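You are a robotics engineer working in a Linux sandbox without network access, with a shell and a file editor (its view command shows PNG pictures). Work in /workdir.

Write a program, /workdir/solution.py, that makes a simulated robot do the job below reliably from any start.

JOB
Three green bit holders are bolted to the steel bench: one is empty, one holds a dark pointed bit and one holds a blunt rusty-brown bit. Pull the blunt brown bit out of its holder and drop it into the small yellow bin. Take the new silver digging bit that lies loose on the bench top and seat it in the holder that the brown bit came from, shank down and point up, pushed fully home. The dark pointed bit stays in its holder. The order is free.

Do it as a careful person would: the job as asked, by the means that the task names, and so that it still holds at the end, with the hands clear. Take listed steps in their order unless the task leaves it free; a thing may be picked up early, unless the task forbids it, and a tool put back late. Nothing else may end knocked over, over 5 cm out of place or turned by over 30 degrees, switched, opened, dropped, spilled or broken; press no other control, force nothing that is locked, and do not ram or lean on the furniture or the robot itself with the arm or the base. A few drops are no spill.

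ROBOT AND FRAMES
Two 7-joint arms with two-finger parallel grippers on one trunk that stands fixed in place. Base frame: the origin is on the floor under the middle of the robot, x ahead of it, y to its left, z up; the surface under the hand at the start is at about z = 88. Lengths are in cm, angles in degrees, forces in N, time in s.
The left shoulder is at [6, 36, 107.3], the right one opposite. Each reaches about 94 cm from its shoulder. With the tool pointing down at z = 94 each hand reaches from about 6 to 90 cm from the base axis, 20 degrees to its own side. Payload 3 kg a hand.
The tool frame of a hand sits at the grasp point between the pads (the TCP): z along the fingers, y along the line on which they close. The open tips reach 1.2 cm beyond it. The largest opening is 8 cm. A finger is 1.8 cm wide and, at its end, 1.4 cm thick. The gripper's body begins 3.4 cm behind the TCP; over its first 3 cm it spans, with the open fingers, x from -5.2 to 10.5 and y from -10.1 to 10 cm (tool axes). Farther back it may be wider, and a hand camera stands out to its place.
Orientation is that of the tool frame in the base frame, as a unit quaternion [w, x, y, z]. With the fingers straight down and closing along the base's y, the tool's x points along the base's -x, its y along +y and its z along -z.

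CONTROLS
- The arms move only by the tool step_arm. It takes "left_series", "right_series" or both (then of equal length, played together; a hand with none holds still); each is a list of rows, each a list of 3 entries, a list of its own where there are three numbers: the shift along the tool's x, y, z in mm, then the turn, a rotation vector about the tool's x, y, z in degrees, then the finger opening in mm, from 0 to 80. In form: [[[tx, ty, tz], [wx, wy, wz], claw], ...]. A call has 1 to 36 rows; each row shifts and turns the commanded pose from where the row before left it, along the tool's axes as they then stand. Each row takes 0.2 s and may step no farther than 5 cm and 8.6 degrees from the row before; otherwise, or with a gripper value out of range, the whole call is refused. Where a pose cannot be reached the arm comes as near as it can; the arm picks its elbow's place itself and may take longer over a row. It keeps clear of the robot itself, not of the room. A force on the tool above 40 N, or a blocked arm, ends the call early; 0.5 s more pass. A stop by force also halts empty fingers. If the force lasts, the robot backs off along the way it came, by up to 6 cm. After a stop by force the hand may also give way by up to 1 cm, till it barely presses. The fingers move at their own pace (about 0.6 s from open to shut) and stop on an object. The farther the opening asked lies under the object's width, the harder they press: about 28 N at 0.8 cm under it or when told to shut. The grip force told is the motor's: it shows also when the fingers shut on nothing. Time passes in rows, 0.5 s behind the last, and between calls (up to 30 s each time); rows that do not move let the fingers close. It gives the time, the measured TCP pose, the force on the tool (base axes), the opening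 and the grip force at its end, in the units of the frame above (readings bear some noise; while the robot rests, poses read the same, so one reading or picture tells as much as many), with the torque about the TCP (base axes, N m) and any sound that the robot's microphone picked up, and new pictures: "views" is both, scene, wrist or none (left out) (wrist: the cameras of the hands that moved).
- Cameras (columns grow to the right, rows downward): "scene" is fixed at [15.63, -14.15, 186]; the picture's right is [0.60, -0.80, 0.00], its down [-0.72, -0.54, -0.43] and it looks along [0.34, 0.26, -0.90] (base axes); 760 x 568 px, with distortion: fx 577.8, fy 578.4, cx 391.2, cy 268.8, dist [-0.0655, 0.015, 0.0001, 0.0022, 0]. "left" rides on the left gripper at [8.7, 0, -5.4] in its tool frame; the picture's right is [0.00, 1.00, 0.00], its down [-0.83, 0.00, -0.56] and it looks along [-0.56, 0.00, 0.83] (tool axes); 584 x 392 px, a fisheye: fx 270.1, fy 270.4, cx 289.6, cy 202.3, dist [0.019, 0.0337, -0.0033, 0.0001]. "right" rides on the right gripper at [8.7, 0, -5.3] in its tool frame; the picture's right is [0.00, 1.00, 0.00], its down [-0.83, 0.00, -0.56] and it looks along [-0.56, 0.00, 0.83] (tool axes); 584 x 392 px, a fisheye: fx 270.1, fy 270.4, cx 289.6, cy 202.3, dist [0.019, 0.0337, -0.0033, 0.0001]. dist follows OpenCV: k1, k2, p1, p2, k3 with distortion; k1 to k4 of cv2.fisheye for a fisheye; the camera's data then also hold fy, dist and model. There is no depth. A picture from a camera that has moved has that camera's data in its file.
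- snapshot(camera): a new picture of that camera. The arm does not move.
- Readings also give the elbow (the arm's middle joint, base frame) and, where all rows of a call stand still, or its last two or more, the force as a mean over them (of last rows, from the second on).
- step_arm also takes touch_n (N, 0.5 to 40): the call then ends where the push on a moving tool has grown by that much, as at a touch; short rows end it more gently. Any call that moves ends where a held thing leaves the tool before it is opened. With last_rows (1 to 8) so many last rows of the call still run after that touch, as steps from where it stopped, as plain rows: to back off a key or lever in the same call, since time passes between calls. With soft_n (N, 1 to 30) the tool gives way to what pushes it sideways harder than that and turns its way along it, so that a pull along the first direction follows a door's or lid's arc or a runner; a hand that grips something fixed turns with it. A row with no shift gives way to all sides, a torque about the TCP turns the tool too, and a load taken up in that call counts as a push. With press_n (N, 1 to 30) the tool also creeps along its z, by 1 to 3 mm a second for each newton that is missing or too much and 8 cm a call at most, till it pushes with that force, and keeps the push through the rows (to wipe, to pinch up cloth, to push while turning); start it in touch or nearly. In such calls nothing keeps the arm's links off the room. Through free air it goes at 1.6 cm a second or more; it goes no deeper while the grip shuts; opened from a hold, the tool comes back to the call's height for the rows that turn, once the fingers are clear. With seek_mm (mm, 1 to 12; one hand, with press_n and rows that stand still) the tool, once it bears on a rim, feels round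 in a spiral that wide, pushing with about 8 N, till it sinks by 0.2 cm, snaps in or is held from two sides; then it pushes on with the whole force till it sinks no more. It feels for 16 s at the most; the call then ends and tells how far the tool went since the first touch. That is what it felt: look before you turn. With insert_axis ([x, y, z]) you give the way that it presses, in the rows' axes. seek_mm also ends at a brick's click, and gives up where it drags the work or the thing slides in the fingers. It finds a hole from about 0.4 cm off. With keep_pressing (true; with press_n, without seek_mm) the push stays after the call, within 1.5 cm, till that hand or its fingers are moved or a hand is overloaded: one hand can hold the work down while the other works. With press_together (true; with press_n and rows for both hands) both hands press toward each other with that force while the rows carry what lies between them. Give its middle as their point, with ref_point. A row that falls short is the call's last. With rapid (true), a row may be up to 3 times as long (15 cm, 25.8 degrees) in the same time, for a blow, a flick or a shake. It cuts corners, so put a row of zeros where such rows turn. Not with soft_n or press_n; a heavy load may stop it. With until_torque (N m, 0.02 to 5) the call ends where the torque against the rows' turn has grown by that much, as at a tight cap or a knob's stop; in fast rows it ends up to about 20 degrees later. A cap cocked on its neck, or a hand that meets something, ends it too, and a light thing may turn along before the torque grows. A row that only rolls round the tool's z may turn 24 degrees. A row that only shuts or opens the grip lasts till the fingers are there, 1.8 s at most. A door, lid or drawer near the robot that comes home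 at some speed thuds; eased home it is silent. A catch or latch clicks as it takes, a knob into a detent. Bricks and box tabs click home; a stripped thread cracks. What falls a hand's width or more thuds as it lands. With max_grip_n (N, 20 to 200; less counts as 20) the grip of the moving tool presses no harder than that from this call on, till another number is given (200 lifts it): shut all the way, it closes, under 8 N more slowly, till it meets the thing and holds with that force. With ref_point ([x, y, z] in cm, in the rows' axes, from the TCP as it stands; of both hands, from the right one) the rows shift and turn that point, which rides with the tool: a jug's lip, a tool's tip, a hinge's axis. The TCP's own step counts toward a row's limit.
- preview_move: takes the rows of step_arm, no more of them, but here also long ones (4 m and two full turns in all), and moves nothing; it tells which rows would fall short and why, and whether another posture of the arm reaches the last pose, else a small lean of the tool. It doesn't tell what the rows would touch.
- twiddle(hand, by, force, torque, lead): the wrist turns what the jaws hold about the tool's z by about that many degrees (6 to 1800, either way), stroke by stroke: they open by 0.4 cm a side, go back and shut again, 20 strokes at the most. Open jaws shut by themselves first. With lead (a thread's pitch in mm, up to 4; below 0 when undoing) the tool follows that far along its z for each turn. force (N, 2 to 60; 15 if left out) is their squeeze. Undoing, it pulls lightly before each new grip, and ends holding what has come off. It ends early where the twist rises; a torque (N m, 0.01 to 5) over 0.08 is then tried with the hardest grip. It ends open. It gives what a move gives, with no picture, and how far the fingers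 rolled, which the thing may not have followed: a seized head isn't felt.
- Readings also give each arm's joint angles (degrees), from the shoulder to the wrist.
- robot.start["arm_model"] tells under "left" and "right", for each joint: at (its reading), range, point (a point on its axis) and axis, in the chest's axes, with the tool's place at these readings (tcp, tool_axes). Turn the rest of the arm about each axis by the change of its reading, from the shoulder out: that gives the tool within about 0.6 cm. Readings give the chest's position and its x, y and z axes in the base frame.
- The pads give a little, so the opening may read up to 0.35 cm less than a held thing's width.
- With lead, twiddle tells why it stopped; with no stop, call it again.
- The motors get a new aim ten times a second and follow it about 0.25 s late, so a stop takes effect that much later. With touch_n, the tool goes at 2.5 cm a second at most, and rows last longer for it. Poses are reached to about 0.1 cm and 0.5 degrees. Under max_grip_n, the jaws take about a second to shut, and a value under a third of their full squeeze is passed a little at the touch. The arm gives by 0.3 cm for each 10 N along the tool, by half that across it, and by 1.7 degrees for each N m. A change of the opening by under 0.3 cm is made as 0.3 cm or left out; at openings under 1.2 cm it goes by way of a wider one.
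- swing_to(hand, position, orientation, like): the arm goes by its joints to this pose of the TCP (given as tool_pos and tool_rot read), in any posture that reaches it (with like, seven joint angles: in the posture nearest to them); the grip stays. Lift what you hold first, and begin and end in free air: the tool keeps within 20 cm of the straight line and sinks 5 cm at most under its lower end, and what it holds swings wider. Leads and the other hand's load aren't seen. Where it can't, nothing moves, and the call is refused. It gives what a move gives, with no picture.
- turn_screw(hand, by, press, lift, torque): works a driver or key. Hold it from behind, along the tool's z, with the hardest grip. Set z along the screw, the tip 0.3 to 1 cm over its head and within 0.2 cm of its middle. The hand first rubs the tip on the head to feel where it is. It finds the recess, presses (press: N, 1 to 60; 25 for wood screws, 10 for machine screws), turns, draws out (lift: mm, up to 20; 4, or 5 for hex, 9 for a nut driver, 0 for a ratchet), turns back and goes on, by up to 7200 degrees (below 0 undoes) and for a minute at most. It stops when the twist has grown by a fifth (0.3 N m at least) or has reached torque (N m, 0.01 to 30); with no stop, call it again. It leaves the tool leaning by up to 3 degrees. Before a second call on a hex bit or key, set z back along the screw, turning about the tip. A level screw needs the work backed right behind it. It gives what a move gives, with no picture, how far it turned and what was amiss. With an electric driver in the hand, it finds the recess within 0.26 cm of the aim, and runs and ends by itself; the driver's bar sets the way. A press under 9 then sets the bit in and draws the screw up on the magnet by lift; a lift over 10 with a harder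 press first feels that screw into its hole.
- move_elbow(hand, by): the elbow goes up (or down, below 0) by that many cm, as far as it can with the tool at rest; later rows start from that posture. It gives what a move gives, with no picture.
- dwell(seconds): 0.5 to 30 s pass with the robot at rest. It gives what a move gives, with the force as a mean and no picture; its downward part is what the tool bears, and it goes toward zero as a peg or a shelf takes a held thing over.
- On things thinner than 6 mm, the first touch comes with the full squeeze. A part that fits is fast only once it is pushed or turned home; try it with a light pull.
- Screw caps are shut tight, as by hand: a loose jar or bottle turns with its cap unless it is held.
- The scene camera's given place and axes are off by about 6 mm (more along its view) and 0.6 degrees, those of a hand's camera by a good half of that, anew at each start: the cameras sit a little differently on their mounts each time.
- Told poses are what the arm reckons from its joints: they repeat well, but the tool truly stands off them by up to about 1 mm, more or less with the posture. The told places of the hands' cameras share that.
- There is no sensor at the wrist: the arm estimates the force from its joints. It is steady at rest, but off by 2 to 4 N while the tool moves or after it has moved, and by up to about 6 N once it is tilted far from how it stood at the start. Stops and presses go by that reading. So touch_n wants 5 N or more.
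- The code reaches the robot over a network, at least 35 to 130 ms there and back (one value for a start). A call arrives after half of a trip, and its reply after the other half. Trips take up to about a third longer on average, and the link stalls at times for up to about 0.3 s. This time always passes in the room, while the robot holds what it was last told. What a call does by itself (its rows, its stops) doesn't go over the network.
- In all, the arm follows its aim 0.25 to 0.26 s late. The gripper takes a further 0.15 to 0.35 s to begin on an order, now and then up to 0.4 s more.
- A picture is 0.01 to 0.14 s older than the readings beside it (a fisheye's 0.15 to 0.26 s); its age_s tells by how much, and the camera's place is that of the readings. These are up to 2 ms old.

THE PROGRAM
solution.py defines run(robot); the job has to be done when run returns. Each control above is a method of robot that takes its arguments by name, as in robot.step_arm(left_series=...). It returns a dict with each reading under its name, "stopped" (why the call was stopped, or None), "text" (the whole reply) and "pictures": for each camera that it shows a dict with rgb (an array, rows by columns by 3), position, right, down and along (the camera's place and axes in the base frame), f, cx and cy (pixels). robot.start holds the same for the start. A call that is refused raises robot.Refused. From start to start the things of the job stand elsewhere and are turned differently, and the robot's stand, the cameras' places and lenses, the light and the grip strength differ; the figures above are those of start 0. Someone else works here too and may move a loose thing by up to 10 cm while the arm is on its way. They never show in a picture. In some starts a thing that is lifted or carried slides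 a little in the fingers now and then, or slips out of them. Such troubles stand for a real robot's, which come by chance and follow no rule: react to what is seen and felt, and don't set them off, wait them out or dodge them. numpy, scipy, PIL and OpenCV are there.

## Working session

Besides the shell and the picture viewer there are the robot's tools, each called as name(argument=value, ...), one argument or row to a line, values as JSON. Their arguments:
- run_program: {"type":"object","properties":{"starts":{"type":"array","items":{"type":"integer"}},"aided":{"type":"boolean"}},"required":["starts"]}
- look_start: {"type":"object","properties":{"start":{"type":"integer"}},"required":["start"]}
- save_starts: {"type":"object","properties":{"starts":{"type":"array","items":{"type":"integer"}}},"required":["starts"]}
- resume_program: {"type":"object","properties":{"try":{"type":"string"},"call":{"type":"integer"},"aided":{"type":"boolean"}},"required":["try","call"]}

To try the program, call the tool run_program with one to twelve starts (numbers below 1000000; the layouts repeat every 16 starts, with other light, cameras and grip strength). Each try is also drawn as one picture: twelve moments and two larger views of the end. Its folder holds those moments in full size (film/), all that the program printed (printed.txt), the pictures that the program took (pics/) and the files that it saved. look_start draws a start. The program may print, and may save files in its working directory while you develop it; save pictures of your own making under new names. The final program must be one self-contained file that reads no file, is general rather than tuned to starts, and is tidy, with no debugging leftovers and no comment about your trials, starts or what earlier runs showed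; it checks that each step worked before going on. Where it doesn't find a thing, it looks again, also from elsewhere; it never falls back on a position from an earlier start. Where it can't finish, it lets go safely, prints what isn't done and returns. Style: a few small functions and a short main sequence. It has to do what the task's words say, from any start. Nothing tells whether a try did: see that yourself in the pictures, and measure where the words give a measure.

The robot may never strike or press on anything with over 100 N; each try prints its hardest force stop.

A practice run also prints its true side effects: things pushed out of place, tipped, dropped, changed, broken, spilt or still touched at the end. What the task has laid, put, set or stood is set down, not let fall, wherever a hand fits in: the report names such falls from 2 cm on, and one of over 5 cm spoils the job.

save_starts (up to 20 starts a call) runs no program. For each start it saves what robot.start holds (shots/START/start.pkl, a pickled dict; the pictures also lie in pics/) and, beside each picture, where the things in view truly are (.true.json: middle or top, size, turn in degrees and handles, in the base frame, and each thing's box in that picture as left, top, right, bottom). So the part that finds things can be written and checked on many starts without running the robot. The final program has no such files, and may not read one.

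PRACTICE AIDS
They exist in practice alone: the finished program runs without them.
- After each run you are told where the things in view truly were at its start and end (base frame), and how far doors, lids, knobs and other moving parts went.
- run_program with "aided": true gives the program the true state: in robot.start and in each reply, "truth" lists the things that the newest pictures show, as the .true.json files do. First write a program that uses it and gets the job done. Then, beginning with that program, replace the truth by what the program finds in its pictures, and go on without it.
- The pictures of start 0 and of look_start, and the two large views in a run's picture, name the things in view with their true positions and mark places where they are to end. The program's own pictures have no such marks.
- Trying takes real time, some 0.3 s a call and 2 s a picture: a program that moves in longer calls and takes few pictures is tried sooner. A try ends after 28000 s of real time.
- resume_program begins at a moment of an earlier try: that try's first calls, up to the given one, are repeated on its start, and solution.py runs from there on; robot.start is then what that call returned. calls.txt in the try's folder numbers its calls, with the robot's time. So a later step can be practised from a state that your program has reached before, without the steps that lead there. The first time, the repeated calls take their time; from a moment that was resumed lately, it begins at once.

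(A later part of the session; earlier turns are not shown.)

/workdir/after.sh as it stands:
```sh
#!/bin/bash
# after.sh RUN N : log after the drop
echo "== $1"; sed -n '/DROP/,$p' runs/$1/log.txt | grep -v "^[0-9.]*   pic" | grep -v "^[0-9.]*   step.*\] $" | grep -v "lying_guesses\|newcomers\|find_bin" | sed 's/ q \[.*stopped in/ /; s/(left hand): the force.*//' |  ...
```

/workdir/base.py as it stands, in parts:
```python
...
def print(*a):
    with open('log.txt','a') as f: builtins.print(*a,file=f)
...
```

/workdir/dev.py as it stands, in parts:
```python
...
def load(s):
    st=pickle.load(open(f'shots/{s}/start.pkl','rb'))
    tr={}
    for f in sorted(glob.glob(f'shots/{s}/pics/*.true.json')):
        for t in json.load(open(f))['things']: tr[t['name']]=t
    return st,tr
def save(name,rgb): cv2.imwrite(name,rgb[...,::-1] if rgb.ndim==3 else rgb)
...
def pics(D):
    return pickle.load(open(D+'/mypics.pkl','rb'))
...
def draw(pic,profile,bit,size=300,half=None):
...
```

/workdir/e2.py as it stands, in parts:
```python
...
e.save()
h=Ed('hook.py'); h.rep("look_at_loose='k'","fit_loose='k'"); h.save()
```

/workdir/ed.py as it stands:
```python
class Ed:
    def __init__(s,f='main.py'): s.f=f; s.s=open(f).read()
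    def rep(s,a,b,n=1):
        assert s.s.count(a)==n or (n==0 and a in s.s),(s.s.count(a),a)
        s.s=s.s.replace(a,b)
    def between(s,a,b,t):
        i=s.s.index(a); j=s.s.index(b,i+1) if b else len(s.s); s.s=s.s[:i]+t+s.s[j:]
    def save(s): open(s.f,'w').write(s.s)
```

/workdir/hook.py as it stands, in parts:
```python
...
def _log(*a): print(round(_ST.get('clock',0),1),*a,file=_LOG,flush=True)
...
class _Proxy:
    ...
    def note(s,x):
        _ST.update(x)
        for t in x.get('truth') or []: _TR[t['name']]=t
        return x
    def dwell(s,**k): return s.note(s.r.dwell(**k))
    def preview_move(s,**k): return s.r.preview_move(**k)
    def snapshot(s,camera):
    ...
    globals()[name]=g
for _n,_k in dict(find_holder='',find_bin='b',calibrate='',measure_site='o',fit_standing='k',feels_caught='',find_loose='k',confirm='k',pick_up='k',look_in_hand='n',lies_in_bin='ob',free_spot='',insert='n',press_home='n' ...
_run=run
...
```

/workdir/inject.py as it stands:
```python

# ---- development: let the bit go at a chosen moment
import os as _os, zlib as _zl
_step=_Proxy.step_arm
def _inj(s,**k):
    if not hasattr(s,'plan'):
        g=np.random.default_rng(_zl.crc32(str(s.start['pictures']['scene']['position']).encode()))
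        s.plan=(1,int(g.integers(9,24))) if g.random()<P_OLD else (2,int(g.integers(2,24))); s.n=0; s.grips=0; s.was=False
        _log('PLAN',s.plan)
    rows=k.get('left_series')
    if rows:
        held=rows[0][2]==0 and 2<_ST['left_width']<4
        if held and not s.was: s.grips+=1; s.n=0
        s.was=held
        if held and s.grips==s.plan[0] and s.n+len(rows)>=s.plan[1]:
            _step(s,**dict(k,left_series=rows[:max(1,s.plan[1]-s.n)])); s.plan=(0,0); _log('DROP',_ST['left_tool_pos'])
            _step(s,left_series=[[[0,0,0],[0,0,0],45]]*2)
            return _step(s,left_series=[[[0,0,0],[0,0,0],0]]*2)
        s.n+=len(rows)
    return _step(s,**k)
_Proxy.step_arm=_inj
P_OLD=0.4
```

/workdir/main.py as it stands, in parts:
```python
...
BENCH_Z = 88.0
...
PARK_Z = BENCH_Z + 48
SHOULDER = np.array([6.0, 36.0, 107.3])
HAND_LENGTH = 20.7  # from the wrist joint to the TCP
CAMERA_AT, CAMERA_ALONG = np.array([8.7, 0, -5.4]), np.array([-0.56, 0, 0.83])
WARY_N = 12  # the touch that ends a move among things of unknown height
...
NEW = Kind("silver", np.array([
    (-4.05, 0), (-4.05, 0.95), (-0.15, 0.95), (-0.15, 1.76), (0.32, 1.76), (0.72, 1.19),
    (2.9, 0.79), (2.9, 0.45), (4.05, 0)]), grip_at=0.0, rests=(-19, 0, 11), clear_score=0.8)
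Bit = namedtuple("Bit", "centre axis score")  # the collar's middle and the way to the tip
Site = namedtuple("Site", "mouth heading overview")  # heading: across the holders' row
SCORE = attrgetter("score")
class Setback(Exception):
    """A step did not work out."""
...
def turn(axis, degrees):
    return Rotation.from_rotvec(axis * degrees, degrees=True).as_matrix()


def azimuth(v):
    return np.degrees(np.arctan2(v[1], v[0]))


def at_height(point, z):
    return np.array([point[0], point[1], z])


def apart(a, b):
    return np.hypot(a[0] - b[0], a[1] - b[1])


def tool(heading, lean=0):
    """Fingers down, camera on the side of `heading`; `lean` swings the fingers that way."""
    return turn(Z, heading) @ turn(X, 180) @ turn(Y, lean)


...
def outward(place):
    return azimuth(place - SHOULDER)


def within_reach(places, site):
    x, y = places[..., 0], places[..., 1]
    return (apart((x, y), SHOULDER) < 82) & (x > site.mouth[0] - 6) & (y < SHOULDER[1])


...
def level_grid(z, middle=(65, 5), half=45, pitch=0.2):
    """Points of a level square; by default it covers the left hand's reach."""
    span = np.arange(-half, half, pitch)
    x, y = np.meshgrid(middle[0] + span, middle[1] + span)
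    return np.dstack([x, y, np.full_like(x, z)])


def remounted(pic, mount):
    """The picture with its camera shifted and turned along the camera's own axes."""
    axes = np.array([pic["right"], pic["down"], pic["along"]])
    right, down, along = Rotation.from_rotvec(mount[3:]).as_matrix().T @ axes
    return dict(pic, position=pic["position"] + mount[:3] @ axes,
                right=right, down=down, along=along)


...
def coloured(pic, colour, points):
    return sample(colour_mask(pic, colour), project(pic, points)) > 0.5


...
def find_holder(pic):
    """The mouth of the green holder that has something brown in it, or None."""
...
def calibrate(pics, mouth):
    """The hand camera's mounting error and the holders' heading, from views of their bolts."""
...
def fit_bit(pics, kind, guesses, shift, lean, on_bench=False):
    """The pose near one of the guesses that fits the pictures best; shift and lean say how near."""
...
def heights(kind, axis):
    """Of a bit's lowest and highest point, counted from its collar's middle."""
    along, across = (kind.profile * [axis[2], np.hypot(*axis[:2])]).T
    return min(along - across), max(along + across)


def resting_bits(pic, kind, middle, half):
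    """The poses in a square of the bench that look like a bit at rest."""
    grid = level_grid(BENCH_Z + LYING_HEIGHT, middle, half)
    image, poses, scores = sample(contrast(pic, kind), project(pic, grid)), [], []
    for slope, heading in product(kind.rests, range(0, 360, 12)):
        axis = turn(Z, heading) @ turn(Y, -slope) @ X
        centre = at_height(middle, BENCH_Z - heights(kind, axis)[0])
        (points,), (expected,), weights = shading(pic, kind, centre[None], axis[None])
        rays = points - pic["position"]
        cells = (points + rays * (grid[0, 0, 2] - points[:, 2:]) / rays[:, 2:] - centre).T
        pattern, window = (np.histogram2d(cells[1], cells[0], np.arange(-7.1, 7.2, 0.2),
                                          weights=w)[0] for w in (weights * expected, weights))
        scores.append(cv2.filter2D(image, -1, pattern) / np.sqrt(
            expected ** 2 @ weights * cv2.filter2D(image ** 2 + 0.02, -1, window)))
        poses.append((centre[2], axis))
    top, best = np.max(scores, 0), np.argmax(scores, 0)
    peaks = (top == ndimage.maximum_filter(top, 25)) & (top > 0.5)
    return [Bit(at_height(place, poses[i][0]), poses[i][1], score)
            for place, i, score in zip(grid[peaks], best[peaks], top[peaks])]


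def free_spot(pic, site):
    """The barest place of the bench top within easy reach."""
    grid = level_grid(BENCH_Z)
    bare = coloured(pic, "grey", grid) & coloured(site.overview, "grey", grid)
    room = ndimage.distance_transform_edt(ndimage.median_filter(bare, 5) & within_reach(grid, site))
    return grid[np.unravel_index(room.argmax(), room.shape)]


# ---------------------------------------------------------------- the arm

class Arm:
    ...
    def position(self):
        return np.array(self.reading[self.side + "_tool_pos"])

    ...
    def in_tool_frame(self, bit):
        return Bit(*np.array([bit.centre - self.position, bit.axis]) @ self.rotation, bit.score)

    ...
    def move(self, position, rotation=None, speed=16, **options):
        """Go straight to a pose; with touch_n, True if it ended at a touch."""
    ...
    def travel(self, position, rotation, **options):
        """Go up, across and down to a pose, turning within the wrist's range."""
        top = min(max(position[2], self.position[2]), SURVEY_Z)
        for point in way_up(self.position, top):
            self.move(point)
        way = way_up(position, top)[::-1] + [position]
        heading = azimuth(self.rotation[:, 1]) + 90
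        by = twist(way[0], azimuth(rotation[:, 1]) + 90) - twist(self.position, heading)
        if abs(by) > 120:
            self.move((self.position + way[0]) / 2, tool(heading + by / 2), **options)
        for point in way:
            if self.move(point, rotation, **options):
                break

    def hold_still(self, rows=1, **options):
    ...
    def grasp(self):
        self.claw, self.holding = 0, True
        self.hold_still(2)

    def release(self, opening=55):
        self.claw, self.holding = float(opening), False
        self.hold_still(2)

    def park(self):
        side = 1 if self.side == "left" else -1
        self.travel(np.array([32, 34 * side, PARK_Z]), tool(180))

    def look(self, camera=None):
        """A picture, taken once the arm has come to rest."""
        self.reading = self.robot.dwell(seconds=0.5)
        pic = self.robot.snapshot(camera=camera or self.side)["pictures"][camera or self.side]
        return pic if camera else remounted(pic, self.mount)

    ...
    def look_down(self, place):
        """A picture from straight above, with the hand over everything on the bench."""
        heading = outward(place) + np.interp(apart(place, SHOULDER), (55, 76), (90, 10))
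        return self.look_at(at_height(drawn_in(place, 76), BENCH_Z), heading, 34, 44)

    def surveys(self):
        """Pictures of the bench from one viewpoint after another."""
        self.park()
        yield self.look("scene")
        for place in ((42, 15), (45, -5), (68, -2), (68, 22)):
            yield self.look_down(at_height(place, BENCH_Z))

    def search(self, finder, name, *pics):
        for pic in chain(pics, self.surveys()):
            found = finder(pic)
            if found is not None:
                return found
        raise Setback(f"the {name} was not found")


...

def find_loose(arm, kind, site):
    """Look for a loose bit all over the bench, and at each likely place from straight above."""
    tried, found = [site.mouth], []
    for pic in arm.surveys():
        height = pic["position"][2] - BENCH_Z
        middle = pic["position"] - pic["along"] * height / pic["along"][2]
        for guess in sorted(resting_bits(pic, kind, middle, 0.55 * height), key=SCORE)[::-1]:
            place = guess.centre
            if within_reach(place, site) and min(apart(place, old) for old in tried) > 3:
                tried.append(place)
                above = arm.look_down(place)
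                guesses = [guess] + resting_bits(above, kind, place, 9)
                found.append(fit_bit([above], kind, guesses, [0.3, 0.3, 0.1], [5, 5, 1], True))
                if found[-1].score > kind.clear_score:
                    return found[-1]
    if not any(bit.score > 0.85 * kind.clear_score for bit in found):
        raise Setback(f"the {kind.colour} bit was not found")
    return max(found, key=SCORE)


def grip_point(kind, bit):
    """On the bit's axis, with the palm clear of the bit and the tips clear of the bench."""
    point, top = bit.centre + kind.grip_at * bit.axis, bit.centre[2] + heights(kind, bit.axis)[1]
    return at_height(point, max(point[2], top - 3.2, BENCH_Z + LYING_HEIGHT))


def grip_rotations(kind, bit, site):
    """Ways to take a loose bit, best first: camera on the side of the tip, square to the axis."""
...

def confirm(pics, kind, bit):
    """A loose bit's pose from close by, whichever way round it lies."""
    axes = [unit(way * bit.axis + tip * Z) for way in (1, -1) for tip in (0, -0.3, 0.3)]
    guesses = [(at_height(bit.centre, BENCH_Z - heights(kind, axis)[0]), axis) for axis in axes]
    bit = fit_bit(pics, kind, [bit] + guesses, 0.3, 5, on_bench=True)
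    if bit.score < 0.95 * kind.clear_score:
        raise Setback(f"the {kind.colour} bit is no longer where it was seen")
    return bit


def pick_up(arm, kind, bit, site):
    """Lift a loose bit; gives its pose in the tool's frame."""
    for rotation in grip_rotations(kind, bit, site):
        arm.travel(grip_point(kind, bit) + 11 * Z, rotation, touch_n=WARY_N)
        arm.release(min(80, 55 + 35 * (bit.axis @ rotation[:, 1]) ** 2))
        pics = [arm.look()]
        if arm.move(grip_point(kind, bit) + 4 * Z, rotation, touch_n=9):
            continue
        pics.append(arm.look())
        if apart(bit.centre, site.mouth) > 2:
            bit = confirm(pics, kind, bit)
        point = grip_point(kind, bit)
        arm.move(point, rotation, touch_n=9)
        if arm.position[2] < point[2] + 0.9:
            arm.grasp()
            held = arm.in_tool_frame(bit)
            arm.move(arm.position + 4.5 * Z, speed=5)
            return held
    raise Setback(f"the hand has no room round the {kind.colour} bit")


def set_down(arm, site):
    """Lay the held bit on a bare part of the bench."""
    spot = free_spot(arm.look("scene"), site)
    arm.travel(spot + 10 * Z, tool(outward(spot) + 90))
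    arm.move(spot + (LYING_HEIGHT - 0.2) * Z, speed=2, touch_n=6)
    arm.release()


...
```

```bash
cd /workdir && sed -i 's/lying_guesses\\|newcomers\\|find_bin/find_bin\\|fit_standing None\\|SOUND\\|set_down\\|free_spot/' after.sh && for s in 21 22 23 27; do ./after.sh 019_start$s 24; done; for s in 20 24 25 26; do ./after.sh 019_start$s 5; done; grep -c "SOUND.*snap" runs/019*/log.txt
```

```text
== 019_start21
111.6 DROP [49.92, -4.52, 105.01]
114.5 insert SETBACK the bit is not in the fingers
139.1 find_loose Bit([ 52.85 -16.59  89.78] [ 0.7  -0.69  0.21] 0.98) ([52.9, -16.7, 89.8], 41.0, 79)
148.4   step l 6 {'touch_n': 12} [50.97, -14.39, 113.53] F [2.1, -0.2, 3.5] w 5.46  row 4 
152.4   step l 7 {'touch_n': 9} [50.92, -14.35, 113.56] F [1.1, -0.4, 2.4] w 5.46  row 1 
159.6   step l 4 {'touch_n': 12} [49.06, -12.04, 113.51] F [0.6, -0.4, 0.8] w 5.46  row 1 
162.8   step l 7 {'touch_n': 9} [49.18, -12.15, 113.45] F [1.2, 0.1, 0.5] w 5.46  row 1 
169.1   step l 4 {'touch_n': 12} [48.92, -12.02, 113.48] F [0.1, -0.1, 0.4] w 5.46  row 1 
172.4   step l 7 {'touch_n': 9} [49.02, -12.08, 113.45] F [0.1, -0.5, 0.9] w 6.36  row 1 
179.7   step l 4 {'touch_n': 12} [49.04, -12.05, 113.46] F [-0.3, -0.7, 0.2] w 6.36  row 1 
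182.9   step l 7 {'touch_n': 9} [49.17, -12.13, 113.41] F [-0.4, -0.3, 0.7] w 6.36  row 1 
198.6 confirm Bit([ 52.89 -16.4   89.85] [ 0.68 -0.7   0.21] 1.03) ([52.9, -16.7, 89.8], 41.0, 79)
209.3 pick_up Bit([-0.02  0.04 -0.08] [-0.86  0.47 -0.21] 1.03) ([52.8, -16.7, 94.2], 38.0, 80)
209.3 insert SETBACK the silver bit needs another grip
221.1   step l 22 {'touch_n': 6} [67.01, 18.43, 89.93] F [-0.1, -1.0, 0.3] w 3.36  row 22 
246.8 find_loose Bit([66.22 18.48 89.76] [ 0.12 -0.97  0.19] 0.96) ([66.3, 18.2, 89.8], 5.0, 79)
267.3 confirm Bit([66.32 18.52 89.74] [ 0.13 -0.98  0.18] 1.04) ([66.3, 18.2, 89.8], 5.0, 79)
278.5 pick_up Bit([-0.01  0.02 -0.08] [-0.98  0.01 -0.18] 1.04) ([66.4, 18.3, 94.2], 5.0, 79)
278.5 insert SETBACK the silver bit needs another grip
290.6   step l 22 {'touch_n': 6} [57.65, -15.81, 89.65] F [-0.4, 1.3, 0.6] w 3.44  row 22 
318.8 find_loose Bit([ 57.59 -15.61  89.77] [-0.71 -0.7   0.02] 0.91) ([57.3, -15.8, 89.8], -47.0, 79)
337.7   step l 2 {'touch_n': 12} [57.64, -15.8, 104.81] F [1.6, 1.1, 3.3] w 5.54  row 1 
341.0   step l 4 {'touch_n': 9} [57.66, -15.78, 104.75] F [1.6, 2.2, 5.4] w 5.54  row 1 
355.7 confirm Bit([ 57.53 -15.69  89.85] [-0.72 -0.67  0.19] 0.88) ([57.3, -15.8, 89.8], -47.0, 79)
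== 019_start22
112.6 DROP [40.84, 4.3, 104.94]
115.5 insert SETBACK the bit is not in the fingers
138.9 find_loose Bit([39.09 -0.91 89.77] [-0.33 -0.92  0.19] 0.92) ([38.9, -1.1, 89.9], 146.0, 76)
160.0 confirm Bit([39.03 -0.85 89.98] [-0.35 -0.9   0.26] 1.00) ([38.9, -1.1, 89.9], 146.0, 76)
167.7   step l 2 {'touch_n': 9} [39.08, -0.91, 90.41] F [-1.1, -0.4, 0.5] w 5.49  row 2 
170.6 pick_up Bit([ 0.03 -0.06  0.42] [-0.96 -0.02 -0.26] 1.00) ([39.0, -1.0, 94.3], 145.0, 76)
170.6 insert SETBACK the silver bit needs another grip
182.1   step l 22 {'touch_n': 6} [70.82, 6.39, 90.24] F [0.3, -1.3, 0.4] w 3.43  row 22 
210.2 find_loose Bit([70.91  6.51 89.75] [0.35 0.91 0.23] 0.83) ([70.8, 6.2, 89.8], 144.0, 79)
230.9 confirm Bit([70.86  6.49 89.92] [-0.38 -0.9   0.18] 1.03) ([70.8, 6.2, 89.8], 144.0, 79)
241.1 pick_up Bit([ 0.04  0.02 -0.  ] [-0.98 -0.04 -0.18] 1.03) ([70.7, 6.2, 94.2], 144.0, 79)
241.1 insert SETBACK the silver bit needs another grip
252.3   step l 22 {'touch_n': 6} [57.59, -17.03, 89.9] F [-0.4, -1.4, -0.3] w 3.46  row 22 
280.0 find_loose Bit([ 57.68 -17.07  89.74] [0.67 0.7  0.24] 0.81) ([57.4, -17.3, 89.8], 119.0, 79)
301.6 confirm Bit([ 57.58 -17.02  89.91] [-0.73 -0.66  0.18] 0.93) ([57.4, -17.3, 89.8], 119.0, 79)
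312.3 pick_up Bit([ 0.06 -0.02 -0.08] [-0.98 -0.07 -0.18] 0.93) ([57.4, -17.3, 94.2], 119.0, 79)
312.3 insert SETBACK the silver bit needs another grip
323.5   step l 22 {'touch_n': 6} [70.81, 6.39, 89.83] F [0.0, -1.0, 0.4] w 3.5  row 22 
350.6 find_loose Bit([70.76  6.34 89.76] [0.43 0.88 0.23] 0.85) ([70.7, 6.1, 89.8], 138.0, 79)
371.3 confirm Bit([70.81  6.43 89.88] [-0.46 -0.87  0.18] 1.01) ([70.7, 6.1, 89.8], 138.0, 79)
381.6 pick_up Bit([-0.02  0.   -0.08] [-0.98 -0.04 -0.18] 1.01) ([70.7, 6.2, 94.3], 138.0, 79)
381.6 insert SETBACK the silver bit needs another grip
392.8   step l 22 {'touch_n': 6} [57.56, -17.09, 89.75] F [0.2, 0.4, -0.7] w 3.5  row 22 
420.8 find_loose Bit([ 57.72 -17.31  89.62] [-0.69 -0.72 -0.  ] 0.87) ([57.5, -17.5, 89.8], 116.0, 79)
== 019_start23
45.5 DROP [71.03, 13.02, 105.64]
62.5 lies_in_bin False ([69.1, 13.4, 89.5], 78.0, 81) ([83.5, 15.9, 91.7], -100.0, 0)
82.1 find_loose Bit([68.15 13.5  89.74] [-0.96  0.2   0.2 ] 1.27) ([69.1, 13.4, 89.5], 78.0, 81)
105.2 confirm Bit([68.32 13.59 89.33] [-0.97  0.2   0.15] 1.50) ([69.1, 13.4, 89.5], 78.0, 81)
115.0 pick_up Bit([-1.09 -0.02  0.29] [ 0.99 -0.   -0.15] 1.50) ([69.1, 13.5, 94.0], 78.0, 81)
133.9 lies_in_bin True ([82.9, 16.1, 90.0], -105.0, 90) ([83.5, 15.9, 91.7], -100.0, 0)
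154.4 find_loose Bit([ 58.99 -14.1   89.77] [-0.01  1.   -0.02] 0.95) ([59.0, -13.9, 89.6], -180.0, 89)
174.8   step l 3 {'touch_n': 9} [59.24, -13.86, 98.05] F [0.4, 0.9, 0.2] w 5.52  row 2 (left hand): the arm was blocked; the commanded pose is now the
186.6 confirm Bit([ 59.   -13.92  89.45] [ 0.01  1.   -0.  ] 1.03) ([59.0, -13.9, 89.6], -180.0, 89)
198.0 pick_up Bit([ 0.01 -0.03  0.17] [0.86 0.51 0.  ] 1.03) ([58.9, -14.0, 94.0], -179.0, 89)
198.0 insert SETBACK the silver bit needs another grip
237.6 find_loose Bit([70.65  3.17 89.73] [ 0.82  0.57 -0.01] 0.99) ([70.8, 3.4, 89.6], 124.0, 90)
259.7 confirm Bit([70.77  3.33 89.42] [ 0.83  0.56 -0.01] 1.04) ([70.8, 3.4, 89.6], 124.0, 90)
270.9 pick_up Bit([0.06 0.   0.12] [1.   0.01 0.01] 1.04) ([70.8, 3.4, 94.1], 124.0, 90)
277.5 look_in_hand Bit([0.17 0.08 0.15] [1.   0.01 0.01] 0.49) true in tool [0.13 0.   0.04] (90.0, 1)
283.0 look_in_hand Bit([-0.01  0.05  0.02] [1.   0.   0.01] 0.47) true in tool [-0.04 -0.05 -0.16] (86.0, 1)
290.5 look_in_hand Bit([-0.04  0.04 -0.02] [ 1.  0. -0.] 0.43) true in tool [-0.07 -0.   -0.14] (85.0, 2)
295.3   step l 7 {'touch_n': 6} [38.05, 6.96, 94.95] F [0.8, 0.8, -1.4] w 3.5  row 5 
296.1 feels_caught True
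297.4 insert None ([37.9, 7.0, 94.9], 86.0, 2)
306.9 fit_standing Bit([37.9   6.95 94.68] [-0.03 -0.01  1.  ] 0.48) ([37.9, 7.0, 94.9], 86.0, 2)
317.7   step l 34 {'touch_n': 31} [38.02, 6.87, 95.45] F [-0.3, -1.6, 4.6] w 2.79  row 31 
331.9   step l 34 {'touch_n': 31} [38.12, 6.98, 96.14] F [-0.4, -0.6, -0.7] w 3.69  row 27 
340.4 fit_standing Bit([38.    6.93 93.08] [ 0.   -0.02  1.  ] 0.49) ([38.0, 7.0, 93.3], 90.0, 1)
== 019_start27
114.6 DROP [49.75, -4.56, 104.95]
117.5 insert SETBACK the bit is not in the fingers
143.0 find_loose Bit([ 53.53 -17.63  89.78] [ 0.8  -0.56  0.22] 0.95) ([53.7, -17.5, 89.8], 51.0, 79)
161.4   step l 3 {'touch_n': 9} [53.53, -17.72, 100.43] F [-1.4, -0.9, 2.1] w 5.49  row 1 
167.1   step l 12 {'touch_n': 12} [54.01, -17.02, 105.17] F [-0.9, 5.9, 3.3] w 5.49  row 5 
170.7   step l 9 {'touch_n': 9} [54.1, -16.73, 104.86] F [-1.7, 1.2, 0.2] w 5.49  row 1 
180.6   step l 3 {'touch_n': 9} [53.58, -17.58, 98.71] F [-1.3, 2.6, 0.4] w 6.39  row 2 (left hand): the arm was blocked; the commanded pose is now th
184.9   step l 12 {'touch_n': 12} [54.16, -16.95, 105.05] F [0.4, 3.2, 2.4] w 6.39  row 12 
186.0   step l 13 {'touch_n': 12} [54.48, -16.53, 105.02] F [0.1, 2.7, 2.1] w 6.39  row 2 
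189.5   step l 12 {'touch_n': 9} [54.6, -16.27, 104.89] F [-0.6, -0.3, 0.8] w 6.39  row 2 
194.6   step l 10 {'touch_n': 12} [54.06, -17.29, 105.08] F [-0.4, 0.9, 1.7] w 6.39  row 9 
198.0   step l 4 {'touch_n': 9} [54.09, -17.29, 104.88] F [2.1, -0.9, 1.6] w 6.39  row 1 
202.9   step l 10 {'touch_n': 12} [54.03, -17.1, 105.1] F [-1.4, 4.3, -0.1] w 6.39  row 7 
206.4   step l 5 {'touch_n': 9} [54.01, -17.03, 104.93] F [1.4, 1.6, 0.6] w 6.39  row 1 
215.3   step l 3 {'touch_n': 9} [53.57, -17.52, 98.99] F [0.0, 0.7, 2.7] w 7.78  row 2 (left hand): the arm was blocked; the commanded pose is now the
218.9   step l 12 {'touch_n': 12} [54.09, -17.07, 104.99] F [1.5, 4.5, 1.8] w 7.78  row 9 
220.1   step l 16 {'touch_n': 12} [54.4, -16.52, 104.99] F [-0.5, 1.7, 2.0] w 7.78  row 3 
223.5   step l 15 {'touch_n': 9} [54.6, -16.19, 104.86] F [-1.4, 1.1, -0.6] w 7.78  row 2 
224.7   step l 1 {'touch_n': 12} [54.62, -16.12, 104.98] F [-2.2, 0.2, 1.4] w 7.78  row 1 
229.1   step l 4 {'touch_n': 9} [54.57, -16.33, 102.81] F [-0.1, 2.9, 1.8] w 7.78  row 2 
229.1 pick_up SETBACK the hand has no room round the silver bit
255.9 find_loose Bit([ 53.52 -17.6   89.77] [ 0.8  -0.57  0.21] 0.97) ([53.7, -17.5, 89.8], 51.0, 79)
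263.2   step l 7 {'touch_n': 12} [49.85, -13.37, 118.16] F [1.4, 3.5, 3.2] w 7.78  row 3 
267.8   step l 8 {'touch_n': 9} [50.06, -13.7, 116.44] F [0.9, 0.3, 3.4] w 5.46  row 1 
== 019_start20
112.0 DROP [53.9, -13.9, 91.37]
114.8 pick_up SETBACK the bit is not in the fingers
142.6 find_loose Bit([ 54.86 -14.84  89.76] [0.06 0.98 0.19] 0.98) ([55.0, -14.7, 89.8], 178.0, 79)
165.3 confirm Bit([ 54.93 -14.74  89.69] [0.04 0.98 0.19] 1.04) ([55.0, -14.7, 89.8], 178.0, 79)
176.1 pick_up Bit([ 0.03  0.02 -0.06] [ 0.98 -0.03 -0.19] 1.04) ([55.0, -14.8, 94.2], 178.0, 79)
== 019_start24
40.8 DROP [32.97, 7.03, 98.81]
43.3 pull_out SETBACK the bit is not in the fingers
50.5 fit_standing Bit([33.    7.06 94.99] [0.01 0.   1.  ] 0.59) ([33.0, 7.0, 94.2], 90.0, 0)
66.4 pick_up Bit([-0.02  0.03  0.93] [ 0. -0. -1.] 0.59) ([33.0, 7.1, 98.7], 90.0, 1)
81.1 lies_in_bin True ([75.7, 5.4, 90.0], 66.0, 90) ([76.6, 4.5, 91.7], 157.0, 0)
== 019_start25
112.8 DROP [54.0, -13.78, 99.61]
115.6 insert SETBACK the bit is not in the fingers
142.7 find_loose Bit([ 53.99 -14.28  89.75] [0.03 0.98 0.2 ] 1.00) ([54.0, -14.2, 89.8], -180.0, 79)
164.7 confirm Bit([ 54.04 -14.04  89.89] [0.01 0.98 0.19] 1.04) ([54.0, -14.2, 89.8], -180.0, 79)
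175.5 pick_up Bit([-0.01  0.07 -0.03] [ 0.98 -0.03 -0.18] 1.04) ([54.0, -14.2, 94.2], 180.0, 79)
== 019_start26
113.0 DROP [52.61, -17.42, 104.96]
115.7 insert SETBACK the bit is not in the fingers
158.3 find_loose SETBACK the silver bit was not found
204.5 find_loose SETBACK the silver bit was not found
254.3 find_loose SETBACK the silver bit was not found
runs/019_start20/log.txt:1
runs/019_start21/log.txt:1
runs/019_start22/log.txt:0
runs/019_start23/log.txt:1
runs/019_start24/log.txt:1
runs/019_start25/log.txt:1
runs/019_start26/log.txt:0
runs/019_start27/log.txt:1
```

```bash
cd /workdir && sed -n '/^133.9/,/^198.0/p' runs/019_start23/log.txt | sed 's/F \[[^]]*\]//' | cut -c1-150; echo; grep -B9 "confirm" runs/017_start3/log.txt | sed 's/F \[[^]]*\]//' | cut -c1-150; python3 - <<'EOF'
import dev
P=dev.pics('runs/019_start23')
for i,p in enumerate(P):
    t=p['truth'].get('rivet press crank')
    if 140<p['clock']<240: print(i,p['clock'],p['cam'],{k:v for k,v in t.items() if k not in('name','box')})
EOF
```

```text
133.9   pic 14 left
133.9 find_bin [84.38 15.77 88.  ] ([83.5, 15.9, 91.7], -100.0, 0)
133.9 lies_in_bin True ([82.9, 16.1, 90.0], -105.0, 90) ([83.5, 15.9, 91.7], -100.0, 0)
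136.4   step l 8 {} [67.97, 20.01, 122.93]  w 4.53 q [-25, 2, 40, 101, -1, 56, -179] 
139.5   step l 12 {} [50.05, 26.89, 129.51]  w 4.53 q [-36, -23, 36, 104, 14, 95, -103] 
142.6   step l 13 {} [31.96, 34.03, 135.99]  w 4.53 q [-58, -55, 24, 112, 23, 118, -32] 
143.7   pic 15 scene
149.6   step l 11 {} [43.59, 10.45, 129.3]  w 4.53 q [-41, -36, 51, 103, 28, 100, -72] 
153.3   step l 16 {} [55.2, -13.1, 122.62]  w 4.53 q [-71, -17, 111, 98, 6, 44, -162] 
154.4   pic 16 left
154.4 find_loose Bit([ 58.99 -14.1   89.77] [-0.01  1.   -0.02] 0.95) ([59.0, -13.9, 89.6], -180.0, 89)
159.5   step l 15 {'touch_n': 12} [52.47, -8.03, 122.58]  w 4.53 q [-86, -35, 104, 72, 34, 97, -64] 
167.9   step l 7 {'touch_n': 12} [58.99, -13.96, 105.02]  w 4.53 q [-99, -52, 116, 69, 46, 84, -66] 
170.1   step l 2 {'touch_n': 12} [58.96, -14.09, 100.71]  w 4.53 q [-98, -54, 117, 73, 47, 80, -67] 
171.5   step l 2 {} [58.97, -14.09, 100.71]  w 5.52 q [-98, -54, 117, 72, 47, 80, -67] 
172.5   pic 17 left
174.8   step l 3 {'touch_n': 9} [59.24, -13.86, 98.05]  w 5.52 q [-98, -56, 118, 75, 49, 77, -68] stopped in row 2 (left hand): the arm was blocked; t
175.9   step l 3 {} [59.35, -13.73, 104.97]  w 5.52 q [-99, -52, 116, 69, 46, 84, -66] 
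177.3   step l 4 {'touch_n': 12} [58.91, -14.11, 104.94]  w 5.52 q [-98, -55, 112, 68, 49, 86, -37] 
179.5   step l 2 {'touch_n': 12} [59.04, -14.19, 100.84]  w 5.52 q [-97, -57, 113, 71, 51, 82, -38] 
180.9   step l 2 {} [59.04, -14.18, 100.86]  w 6.42 q [-97, -57, 113, 71, 51, 82, -38] 
182.0   pic 18 left
185.4   step l 3 {'touch_n': 9} [58.99, -14.09, 93.78]  w 6.42 q [-96, -61, 116, 77, 54, 75, -41] 
186.6   pic 19 left
186.6 confirm Bit([ 59.   -13.92  89.45] [ 0.01  1.   -0.  ] 1.03) ([59.0, -13.9, 89.6], -180.0, 89)
194.4   step l 2 {'touch_n': 9} [59.04, -13.9, 89.59]  w 6.42 q [-97, -64, 118, 77, 56, 72, -42] 
196.5   step l 2 {} [59.03, -13.91, 89.62]  w 3.63 q [-97, -64, 118, 78, 56, 72, -42] 
198.0   step l 5 {} [59.02, -13.93, 94.05]  w 3.6 q [-96, -61, 116, 76, 54, 76, -41] 

80.0   pic 10 left
80.0 find_loose Bit([ 59.07 -13.81  89.77] [0.01 0.98 0.18] 0.93) ([59.0, -13.9, 89.6], -180.0, 89)
85.2   step l 15 {'touch_n': 12} [52.74, -7.78, 122.79]  w 4.5 q [27, 18, 21, 73, -6, 91, -44] 
93.7   step l 7 {'touch_n': 12} [59.11, -13.86, 105.05]  w 4.5 q [30, 36, 19, 71, -12, 75, -42] 
96.0   step l 2 {'touch_n': 12} [59.1, -13.89, 100.79]  w 4.5 q [30, 38, 19, 75, -12, 69, -41] 
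97.3   step l 2 {} [59.11, -13.88, 100.79]  w 5.5 q [30, 37, 19, 76, -12, 69, -41] 
98.4   pic 11 left
101.9   step l 3 {'touch_n': 9} [59.1, -13.81, 93.73]  w 5.5 q [30, 41, 18, 80, -13, 61, -40] 
103.0   pic 12 left
103.0 confirm Bit([ 59.02 -13.8   89.6 ] [ 0.01  1.   -0.01] 1.11) ([59.0, -13.9, 89.6], -180.0, 89)
15 143.7 scene {'centre': [50.0, -26.9, 110.3], 'handles': [[50.0, -23.2, 113.8]], 'moves': 'turns', 'axis': [0.0, 0.0, -1.0], 'pivot': [50.0, -32.0, 108.0], 'now': 0.0, 'shut_open': [0.0, 1130.0]}
16 154.4 left {'centre': [50.0, -26.9, 110.3], 'handles': [[50.0, -23.2, 113.8]], 'moves': 'turns', 'axis': [0.0, 0.0, -1.0], 'pivot': [50.0, -32.0, 108.0], 'now': 0.0, 'shut_open': [0.0, 1130.0]}
17 172.5 left {'centre': [50.0, -26.9, 110.3], 'handles': [[50.0, -23.2, 113.8]], 'moves': 'turns', 'axis': [0.0, 0.0, -1.0], 'pivot': [50.0, -32.0, 108.0], 'now': 0.0, 'shut_open': [0.0, 1130.0]}
18 182.0 left {'centre': [50.8, -26.9, 110.3], 'handles': [[51.4, -23.3, 113.8]], 'moves': 'turns', 'axis': [0.0, 0.0, -1.0], 'pivot': [50.0, -32.0, 108.0], 'now': 8.9, 'shut_open': [0.0, 1130.0]}
19 186.6 left {'centre': [51.4, -27.1, 110.3], 'handles': [[52.4, -23.5, 113.8]], 'moves': 'turns', 'axis': [0.0, 0.0, -1.0], 'pivot': [50.0, -32.0, 108.0], 'now': 15.6, 'shut_open': [0.0, 1130.0]}
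20 199.1 scene {'centre': [51.8, -27.2, 110.3], 'handles': [[53.0, -23.7, 113.8]], 'moves': 'turns', 'axis': [0.0, 0.0, -1.0], 'pivot': [50.0, -32.0, 108.0], 'now': 20.1, 'shut_open': [0.0, 1130.0]}
21 215.8 left {'centre': [51.8, -27.2, 110.3], 'handles': [[53.0, -23.7, 113.8]], 'moves': 'turns', 'axis': [0.0, 0.0, -1.0], 'pivot': [50.0, -32.0, 108.0], 'now': 20.1, 'shut_open': [0.0, 1130.0]}
22 220.1 left {'centre': [51.8, -27.2, 110.3], 'handles': [[53.0, -23.7, 113.8]], 'moves': 'turns', 'axis': [0.0, 0.0, -1.0], 'pivot': [50.0, -32.0, 108.0], 'now': 20.1, 'shut_open': [0.0, 1130.0]}
23 227.0 scene {'centre': [51.8, -27.2, 110.3], 'handles': [[53.0, -23.7, 113.8]], 'moves': 'turns', 'axis': [0.0, 0.0, -1.0], 'pivot': [50.0, -32.0, 108.0], 'now': 20.1, 'shut_open': [0.0, 1130.0]}
24 237.6 left {'centre': [51.8, -27.2, 110.3], 'handles': [[53.0, -23.7, 113.8]], 'moves': 'turns', 'axis': [0.0, 0.0, -1.0], 'pivot': [50.0, -32.0, 108.0], 'now': 20.1, 'shut_open': [0.0, 1130.0]}
```

```bash
cd /workdir && cat > fk.py <<'EOF'
import pickle,numpy as np,glob,re,sys
from scipy.spatial.transform import Rotation as R
np.set_printoptions(precision=1,suppress=True)
m=pickle.load(open('shots/0/start.pkl','rb'))['arm_model']['left']
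def fk(q):
    P=np.array(m['point']+[m['tcp']]); A=np.array(m['axis'])
    for i in range(7):
        r=R.from_rotvec(A[i]*(q[i]-m['at'][i]),degrees=True).as_matrix()
        P[i+1:]=(P[i+1:]-P[i])@r.T+P[i]; A[i+1:]=A[i+1:]@r.T
    return P+[0,0,107.32],A
def rel(q,h):
    P,A=fk(q); d=np.array([h[0],h[1],np.clip(P[5][2],108,117)])-P[5]
    al=d@A[5]; return round(al,1),round(np.linalg.norm(d-al*A[5]),1),P[3]
if __name__=='__main__':
  print('hit',rel([-98, -56, 118, 75, 49, 77, -68],(51.4,-23.3)),rel([-96, -61, 116, 77, 54, 75, -41],(52.4,-23.5)),rel([-97, -64, 118, 77, 56, 72, -42],(53,-23.7)))
  for d in sorted(sum([glob.glob(f'runs/{p}_*') for p in sys.argv[1:]],[])):
    for l in open(d+'/log.txt'):
        g=re.search(r'step l.*\} (\[.*?\]) F.* q (\[.*?\])',l)
        if g and eval(g[1])[2]<90.5:
            p=eval(g[1]); q=eval(g[2]); print(d,q,rel(q,(p[0]-9,p[1]-9.3))); break
EOF
python3 fk.py 010 015 017 019
```

```text
hit (np.float64(-11.8), np.float64(5.0), array([ 17.2,   8.9, 121.8])) (np.float64(-11.1), np.float64(5.8), array([ 16.5,   7.5, 119.5])) (np.float64(-11.1), np.float64(6.0), array([ 16.9,   7. , 117.7]))
runs/010_start100 [53, 37, -8, 92, 6, 51, -48] (np.float64(-12.7), np.float64(8.4), array([ 22.3,  16.3, 127.6]))
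runs/010_start101 [54, 31, -11, 102, 8, 48, -52] (np.float64(-11.8), np.float64(7.7), array([ 20.9,  18.1, 130.2]))
runs/010_start102 [43, 43, 0, 81, 0, 56, -48] (np.float64(-13.2), np.float64(8.4), array([ 26.2,  17.2, 124.8]))
runs/010_start103 [42, 43, 2, 82, -2, 56, -48] (np.float64(-12.7), np.float64(9.1), array([ 26.3,  17.3, 124.8]))
runs/010_start104 [50, 36, -5, 92, 4, 52, -48] (np.float64(-13.2), np.float64(8.4), array([ 22.8,  17.1, 128.1]))
runs/010_start105 [54, 36, -9, 93, 7, 51, -47] (np.float64(-12.5), np.float64(8.4), array([ 21.8,  16.4, 128.1]))
runs/010_start106 [46, 43, 3, 81, -3, 56, -41] (np.float64(-13.6), np.float64(10.2), array([ 24.8,  15.9, 124.8]))
runs/010_start107 [71, 35, -32, 101, 24, 50, -62] (np.float64(-12.8), np.float64(5.1), array([ 17.9,  14.9, 129.2]))
runs/010_start108 [40, 43, 5, 81, -4, 56, -46] (np.float64(-12.4), np.float64(9.2), array([ 26.7,  17.7, 124.8]))
runs/010_start109 [47, 43, -5, 81, 4, 56, -50] (np.float64(-13.0), np.float64(8.0), array([ 25.3,  16.3, 124.8]))
runs/010_start110 [24, 54, 26, 66, -23, 65, -40] (np.float64(-13.4), np.float64(10.3), array([ 31.9,  20.5, 119.9]))
runs/010_start111 [62, 32, -21, 102, 15, 48, -57] (np.float64(-12.5), np.float64(6.6), array([ 19.5,  16.8, 130. ]))
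runs/015_start13002 [46, 44, 4, 80, -3, 57, -41] (np.float64(-12.8), np.float64(10.1), array([ 24.9,  15.5, 124.3]))
runs/015_start180009 [52, 36, -7, 93, 5, 51, -47] (np.float64(-12.9), np.float64(8.8), array([ 22.3,  16.8, 128.1]))
runs/015_start2001 [47, 43, 3, 81, -2, 57, -40] (np.float64(-12.3), np.float64(10.0), array([ 24.5,  15.5, 124.8]))
runs/015_start24003 [39, 43, 6, 81, -4, 56, -45] (np.float64(-12.8), np.float64(9.3), array([ 26.9,  18. , 124.8]))
runs/015_start291010 [60, 32, -19, 103, 13, 48, -57] (np.float64(-12.8), np.float64(6.8), array([ 20. ,  17.1, 130. ]))
runs/015_start35004 [39, 43, 5, 81, -4, 56, -46] (np.float64(-13.5), np.float64(9.1), array([ 27. ,  18.1, 124.8]))
runs/015_start402011 [60, 32, -19, 102, 13, 48, -55] (np.float64(-12.8), np.float64(6.7), array([ 20. ,  17.1, 130. ]))
runs/015_start46005 [55, 31, -13, 103, 9, 47, -54] (np.float64(-12.5), np.float64(7.5), array([ 20.8,  18.1, 130.3]))
runs/015_start513012 [52, 36, -7, 93, 6, 52, -47] (np.float64(-13.0), np.float64(8.5), array([ 22.3,  16.8, 128.1]))
runs/015_start57006 [21, 56, 32, 65, -29, 67, -38] (np.float64(-13.0), np.float64(10.8), array([ 32.5,  21.1, 119.2]))
runs/015_start68007 [43, 43, 1, 81, 0, 56, -47] (np.float64(-12.3), np.float64(8.7), array([ 26.1,  17.1, 124.8]))
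runs/015_start79008 [51, 36, -6, 93, 4, 51, -47] (np.float64(-13.1), np.float64(8.7), array([ 22.5,  16.9, 128.1]))
runs/017_start108 [33, 44, 14, 81, -12, 57, -41] (np.float64(-12.4), np.float64(10.1), array([ 28.2,  19.2, 124.5]))
runs/017_start14 [21, 56, 32, 65, -28, 66, -38] (np.float64(-13.1), np.float64(10.7), array([ 32.5,  21.1, 119.2]))
runs/017_start291010 [40, 30, 4, 102, -3, 48, -46] (np.float64(-12.4), np.float64(8.8), array([ 23.2,  20.8, 130.6]))
runs/017_start3 [30, 44, 17, 81, -14, 57, -40] (np.float64(-13.3), np.float64(10.2), array([ 28.7,  20.1, 124.6]))
runs/019_start20 [41, 36, 6, 92, -4, 52, -42] (np.float64(-13.1), np.float64(9.6), array([ 24.5,  18.8, 128.1]))
runs/019_start21 [34, 30, 10, 103, -7, 47, -43] (np.float64(-12.8), np.float64(9.8), array([ 24.1,  22. , 130.6]))
runs/019_start22 [36, 42, 9, 82, -7, 56, -43] (np.float64(-13.2), np.float64(9.5), array([ 27.2,  19. , 125.4]))
runs/019_start23 [14, 30, 7, 104, -5, 47, 11] (np.float64(-11.5), np.float64(4.3), array([ 28. ,  29.5, 130.6]))
runs/019_start24 [38, 36, 10, 93, -8, 52, -39] (np.float64(-12.4), np.float64(10.3), array([ 24.9,  19.4, 128.1]))
runs/019_start25 [39, 36, 8, 93, -6, 51, -40] (np.float64(-13.2), np.float64(10.0), array([ 24.9,  19.3, 128.1]))
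runs/019_start26 [37, 44, 16, 80, -13, 58, -35] (np.float64(-12.5), np.float64(11.2), array([ 26.7,  17.5, 124.5]))
runs/019_start27 [37, 30, 7, 102, -5, 47, -44] (np.float64(-12.7), np.float64(9.2), array([ 23.7,  21.4, 130.6]))
```

```bash
cd /workdir && python3 - <<'EOF'
from ed import Ed
e=Ed()
e.rep('''HAND_LENGTH = 20.7''','''ELBOW_UP = [0, -44, 0, 114, 0, 110, 0]  # joint angles of a parked arm
HAND_LENGTH = 20.7''')
e.between('    def park(self):','    def look(self','''    def park(self):
        """Go out of the scene camera's way and set the elbow upright."""
        place = [32, 34 if self.side == "left" else -34, PARK_Z]
        self.travel(np.array(place), tool(180))
        with suppress(self.robot.Refused):
            self.reading = self.robot.swing_to(hand=self.side, position=place,
                                               orientation=[0, 0, 1, 0], like=ELBOW_UP)

''')
e.rep('''        """Go up, across and down to a pose, turning within the wrist's range."""''','''        """Like move, but up, across and down, and turning within the wrist's range."""''')
e.rep('''        for point in way:
            if self.move(point, rotation, **options):
                break
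''','''        return any(self.move(point, rotation, **options) for point in way)
''')
e.rep('''def resting_bits(''','''def rest_pose(kind, place, heading, slope):
    axis = turn(Z, heading) @ turn(Y, -slope) @ X
    return at_height(place, BENCH_Z - heights(kind, axis)[0]), axis


def fit_loose(pics, kind, bit, shift, lean):
    """The bit on the bench near this pose, whichever way round it rests."""
    guesses = [rest_pose(kind, bit.centre, azimuth(bit.axis) + by, slope)
               for by, slope in product((0, 180), kind.rests)]
    return fit_bit(pics, kind, [bit] + guesses, shift, lean, on_bench=True)


def resting_bits(''')
e.rep('''        axis = turn(Z, heading) @ turn(Y, -slope) @ X
        centre = at_height(middle, BENCH_Z - heights(kind, axis)[0])
''','''        centre, axis = rest_pose(kind, middle, heading, slope)
''')
e.between('def free_spot','# ---------------------------------------------------------------- the arm','''def free_spot(site):
    """The barest place of the bench top on the left hand's side."""
    grid = level_grid(BENCH_Z)
    bare = ndimage.median_filter(coloured(site.overview, "grey", grid), 5)
    room = ndimage.distance_transform_edt(bare & within_reach(grid, site) & (grid[..., 1] > 0))
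    return grid[np.unravel_index(room.argmax(), room.shape)]


''')
e.rep('''free_spot(arm.look("scene"), site)''','''free_spot(site)''')
e.rep('''tool(outward(spot) + 90))''','''tool(outward(spot) + 40), touch_n=WARY_N)''')
e.between('def find_loose','def grip_point','''def find_loose(arm, kind, site):
    """Look for a loose bit all over the bench, and at each likely place from straight above."""
    tried, best = [site.mouth], Bit(None, None, 0)
    for pic in arm.surveys():
        height = pic["position"][2] - BENCH_Z
        middle = pic["position"] - pic["along"] * height / pic["along"][2]
        for guess in sorted(resting_bits(pic, kind, middle, 0.55 * height), key=SCORE)[::-1]:
            place = guess.centre
            if within_reach(place, site) and min(apart(place, old) for old in tried) > 3:
                tried.append(place)
                above = arm.look_down(place)
                for bit in resting_bits(above, kind, place, 9) or [guess]:
                    bit = fit_loose([above], kind, bit, [0.3, 0.3, 0.1], [5, 5, 1])
                    best = max(best, bit, key=SCORE)
                if best.score > kind.clear_score:
                    return best
    if best.score < 0.85 * kind.clear_score:
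        raise Setback(f"the {kind.colour} bit was not found")
    return best


''')
e.between('def confirm','def set_down','''def pick_up(arm, kind, bit, site):
    """Lift a bit, after a last look at it from close by; gives its pose in the tool's frame."""
    for rotation in grip_rotations(kind, bit, site):
        if arm.travel(grip_point(kind, bit) + 11 * Z, rotation, touch_n=WARY_N):
            arm.move(arm.position + 3 * Z)
            continue
        arm.release(min(80, 55 + 35 * (bit.axis @ rotation[:, 1]) ** 2))
        first = arm.look()
        if arm.move(grip_point(kind, bit) + 4 * Z, rotation, touch_n=9):
            continue
        if apart(bit.centre, site.mouth) > 2:
            bit = fit_loose([first, arm.look()], kind, bit, 0.3, 5)
            if bit.score < 0.95 * kind.clear_score:
                raise Setback(f"the {kind.colour} bit is no longer where it was seen")
        point = grip_point(kind, bit)
        arm.move(point, rotation, touch_n=9)
        if arm.position[2] < point[2] + 0.9:
            arm.grasp()
            held = arm.in_tool_frame(bit)
            arm.move(arm.position + 4.5 * Z, speed=5)
            return held
    raise Setback(f"the hand has no room round the {kind.colour} bit")


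''')
e.save()
e=Ed('hook.py'); e.rep("confirm='k'","fit_loose='k'")
e.rep("    def preview_move","    def swing_to(s,**k):\n        try: x=s.note(s.r.swing_to(**k))\n        except s.Refused as e: _log('REFUSED',e); raise\n        _log('  step swing',x[k['hand']+'_tool_pos'],x[k['hand']+'_joint angles'],x['stopped'] or ''); return x\n    def preview_move")
e.save()
EOF
cat > t14.py <<'EOF'
import dev,time
from main import *
np.set_printoptions(precision=2,suppress=True,linewidth=200)
for D in ('runs/019_start22','runs/019_start21'):
    P=dev.pics(D); m,h=calibrate(P[1:6],find_holder(P[0])); ims=[]
    print(free_spot(Site(find_holder(P[0]),0,P[0])))
    for p in P:
        if p['cam']=='left' and p['position'][2]>128:
            p=remounted(p,m); t=p['truth']['new digging bit']; c=np.array(t['centre']); t0=time.time()
            for g in resting_bits(p,NEW,c,9):
                b=fit_loose([p],NEW,g,[.3,.3,.1],[5,5,1]); r=fit_bit([p],NEW,[rest_pose(NEW,b.centre,azimuth(b.axis)+180,s) for s in NEW.rests],[.3,.3,.1],[5,5,1],True)
                print(p['clock'],c,t['yaw'],'coarse',g.axis,round(g.score,2),'fit',b.centre,b.axis,round(b.score,2),'rev',round(r.score,2),round(time.time()-t0))
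                ims.append(dev.draw(p,NEW.profile,b,220))
    dev.save(D[-2:]+'_hi.png',dev.grid(ims,6))
EOF
python3 t14.py
```

```text
[69.   8.8 88. ]
75.2 [ 59.  -13.9  89.6] -180.0 coarse [-0.1   0.99  0.  ] 0.68 fit [ 59.05 -13.96  89.76] [0.   1.   0.01] 0.95 rev 0.77 4
138.9 [38.9 -1.1 89.9] 146.0 coarse [-0.3  -0.93  0.19] 0.68 fit [39.14 -0.76 89.74] [-0.33 -0.94  0.  ] 0.92 rev 0.81 4
210.2 [70.8  6.2 89.8] 144.0 coarse [0.3  0.93 0.19] 0.71 fit [70.93  6.34 89.76] [-0.39 -0.9   0.2 ] 0.91 rev 0.83 4
280.0 [ 57.4 -17.3  89.8] 119.0 coarse [0.66 0.73 0.19] 0.69 fit [ 57.51 -17.25  89.77] [-0.71 -0.68  0.19] 0.89 rev 0.81 4
350.6 [70.7  6.1 89.8] 138.0 coarse [-0.5  -0.87  0.  ] 0.75 fit [70.81  6.27 89.75] [-0.47 -0.86  0.2 ] 0.94 rev 0.85 5
420.8 [ 57.5 -17.5  89.8] 116.0 coarse [-0.66 -0.73  0.19] 0.72 fit [ 57.63 -17.47  89.77] [-0.7  -0.69  0.19] 0.92 rev 0.82 5
[67.  18.2 88. ]
77.4 [54.  -8.9 89.6] -180.0 coarse [-0.1   0.99  0.  ] 0.69 fit [54.03 -8.86 89.77] [-0.    1.    0.01] 1.0 rev 0.78 5
139.1 [ 52.9 -16.7  89.8] 41.0 coarse [ 0.66 -0.73  0.19] 0.76 fit [ 52.86 -16.59  89.77] [ 0.69 -0.69  0.22] 0.98 rev 0.77 5
246.8 [66.3 18.2 89.8] 5.0 coarse [ 0.1  -0.98  0.19] 0.8 fit [66.22 18.48 89.74] [ 0.12 -0.97  0.2 ] 0.96 rev 0.83 5
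318.8 [ 57.3 -15.8  89.8] -47.0 coarse [-0.67 -0.74  0.  ] 0.7 fit [ 57.48 -15.73  89.75] [-0.7  -0.69  0.19] 0.91 rev 0.82 5
404.6 [66.9 18.2 89.8] -18.0 coarse [-0.3  -0.93  0.19] 0.79 fit [66.86 18.49 89.76] [-0.3  -0.93  0.19] 0.95 rev 0.87 5
```

```bash
cd /workdir && cat main.py hook.py inject.py > solution.py && awk 'length>100' main.py; cp main.py main_v6.py
```

```text
(no output)
```

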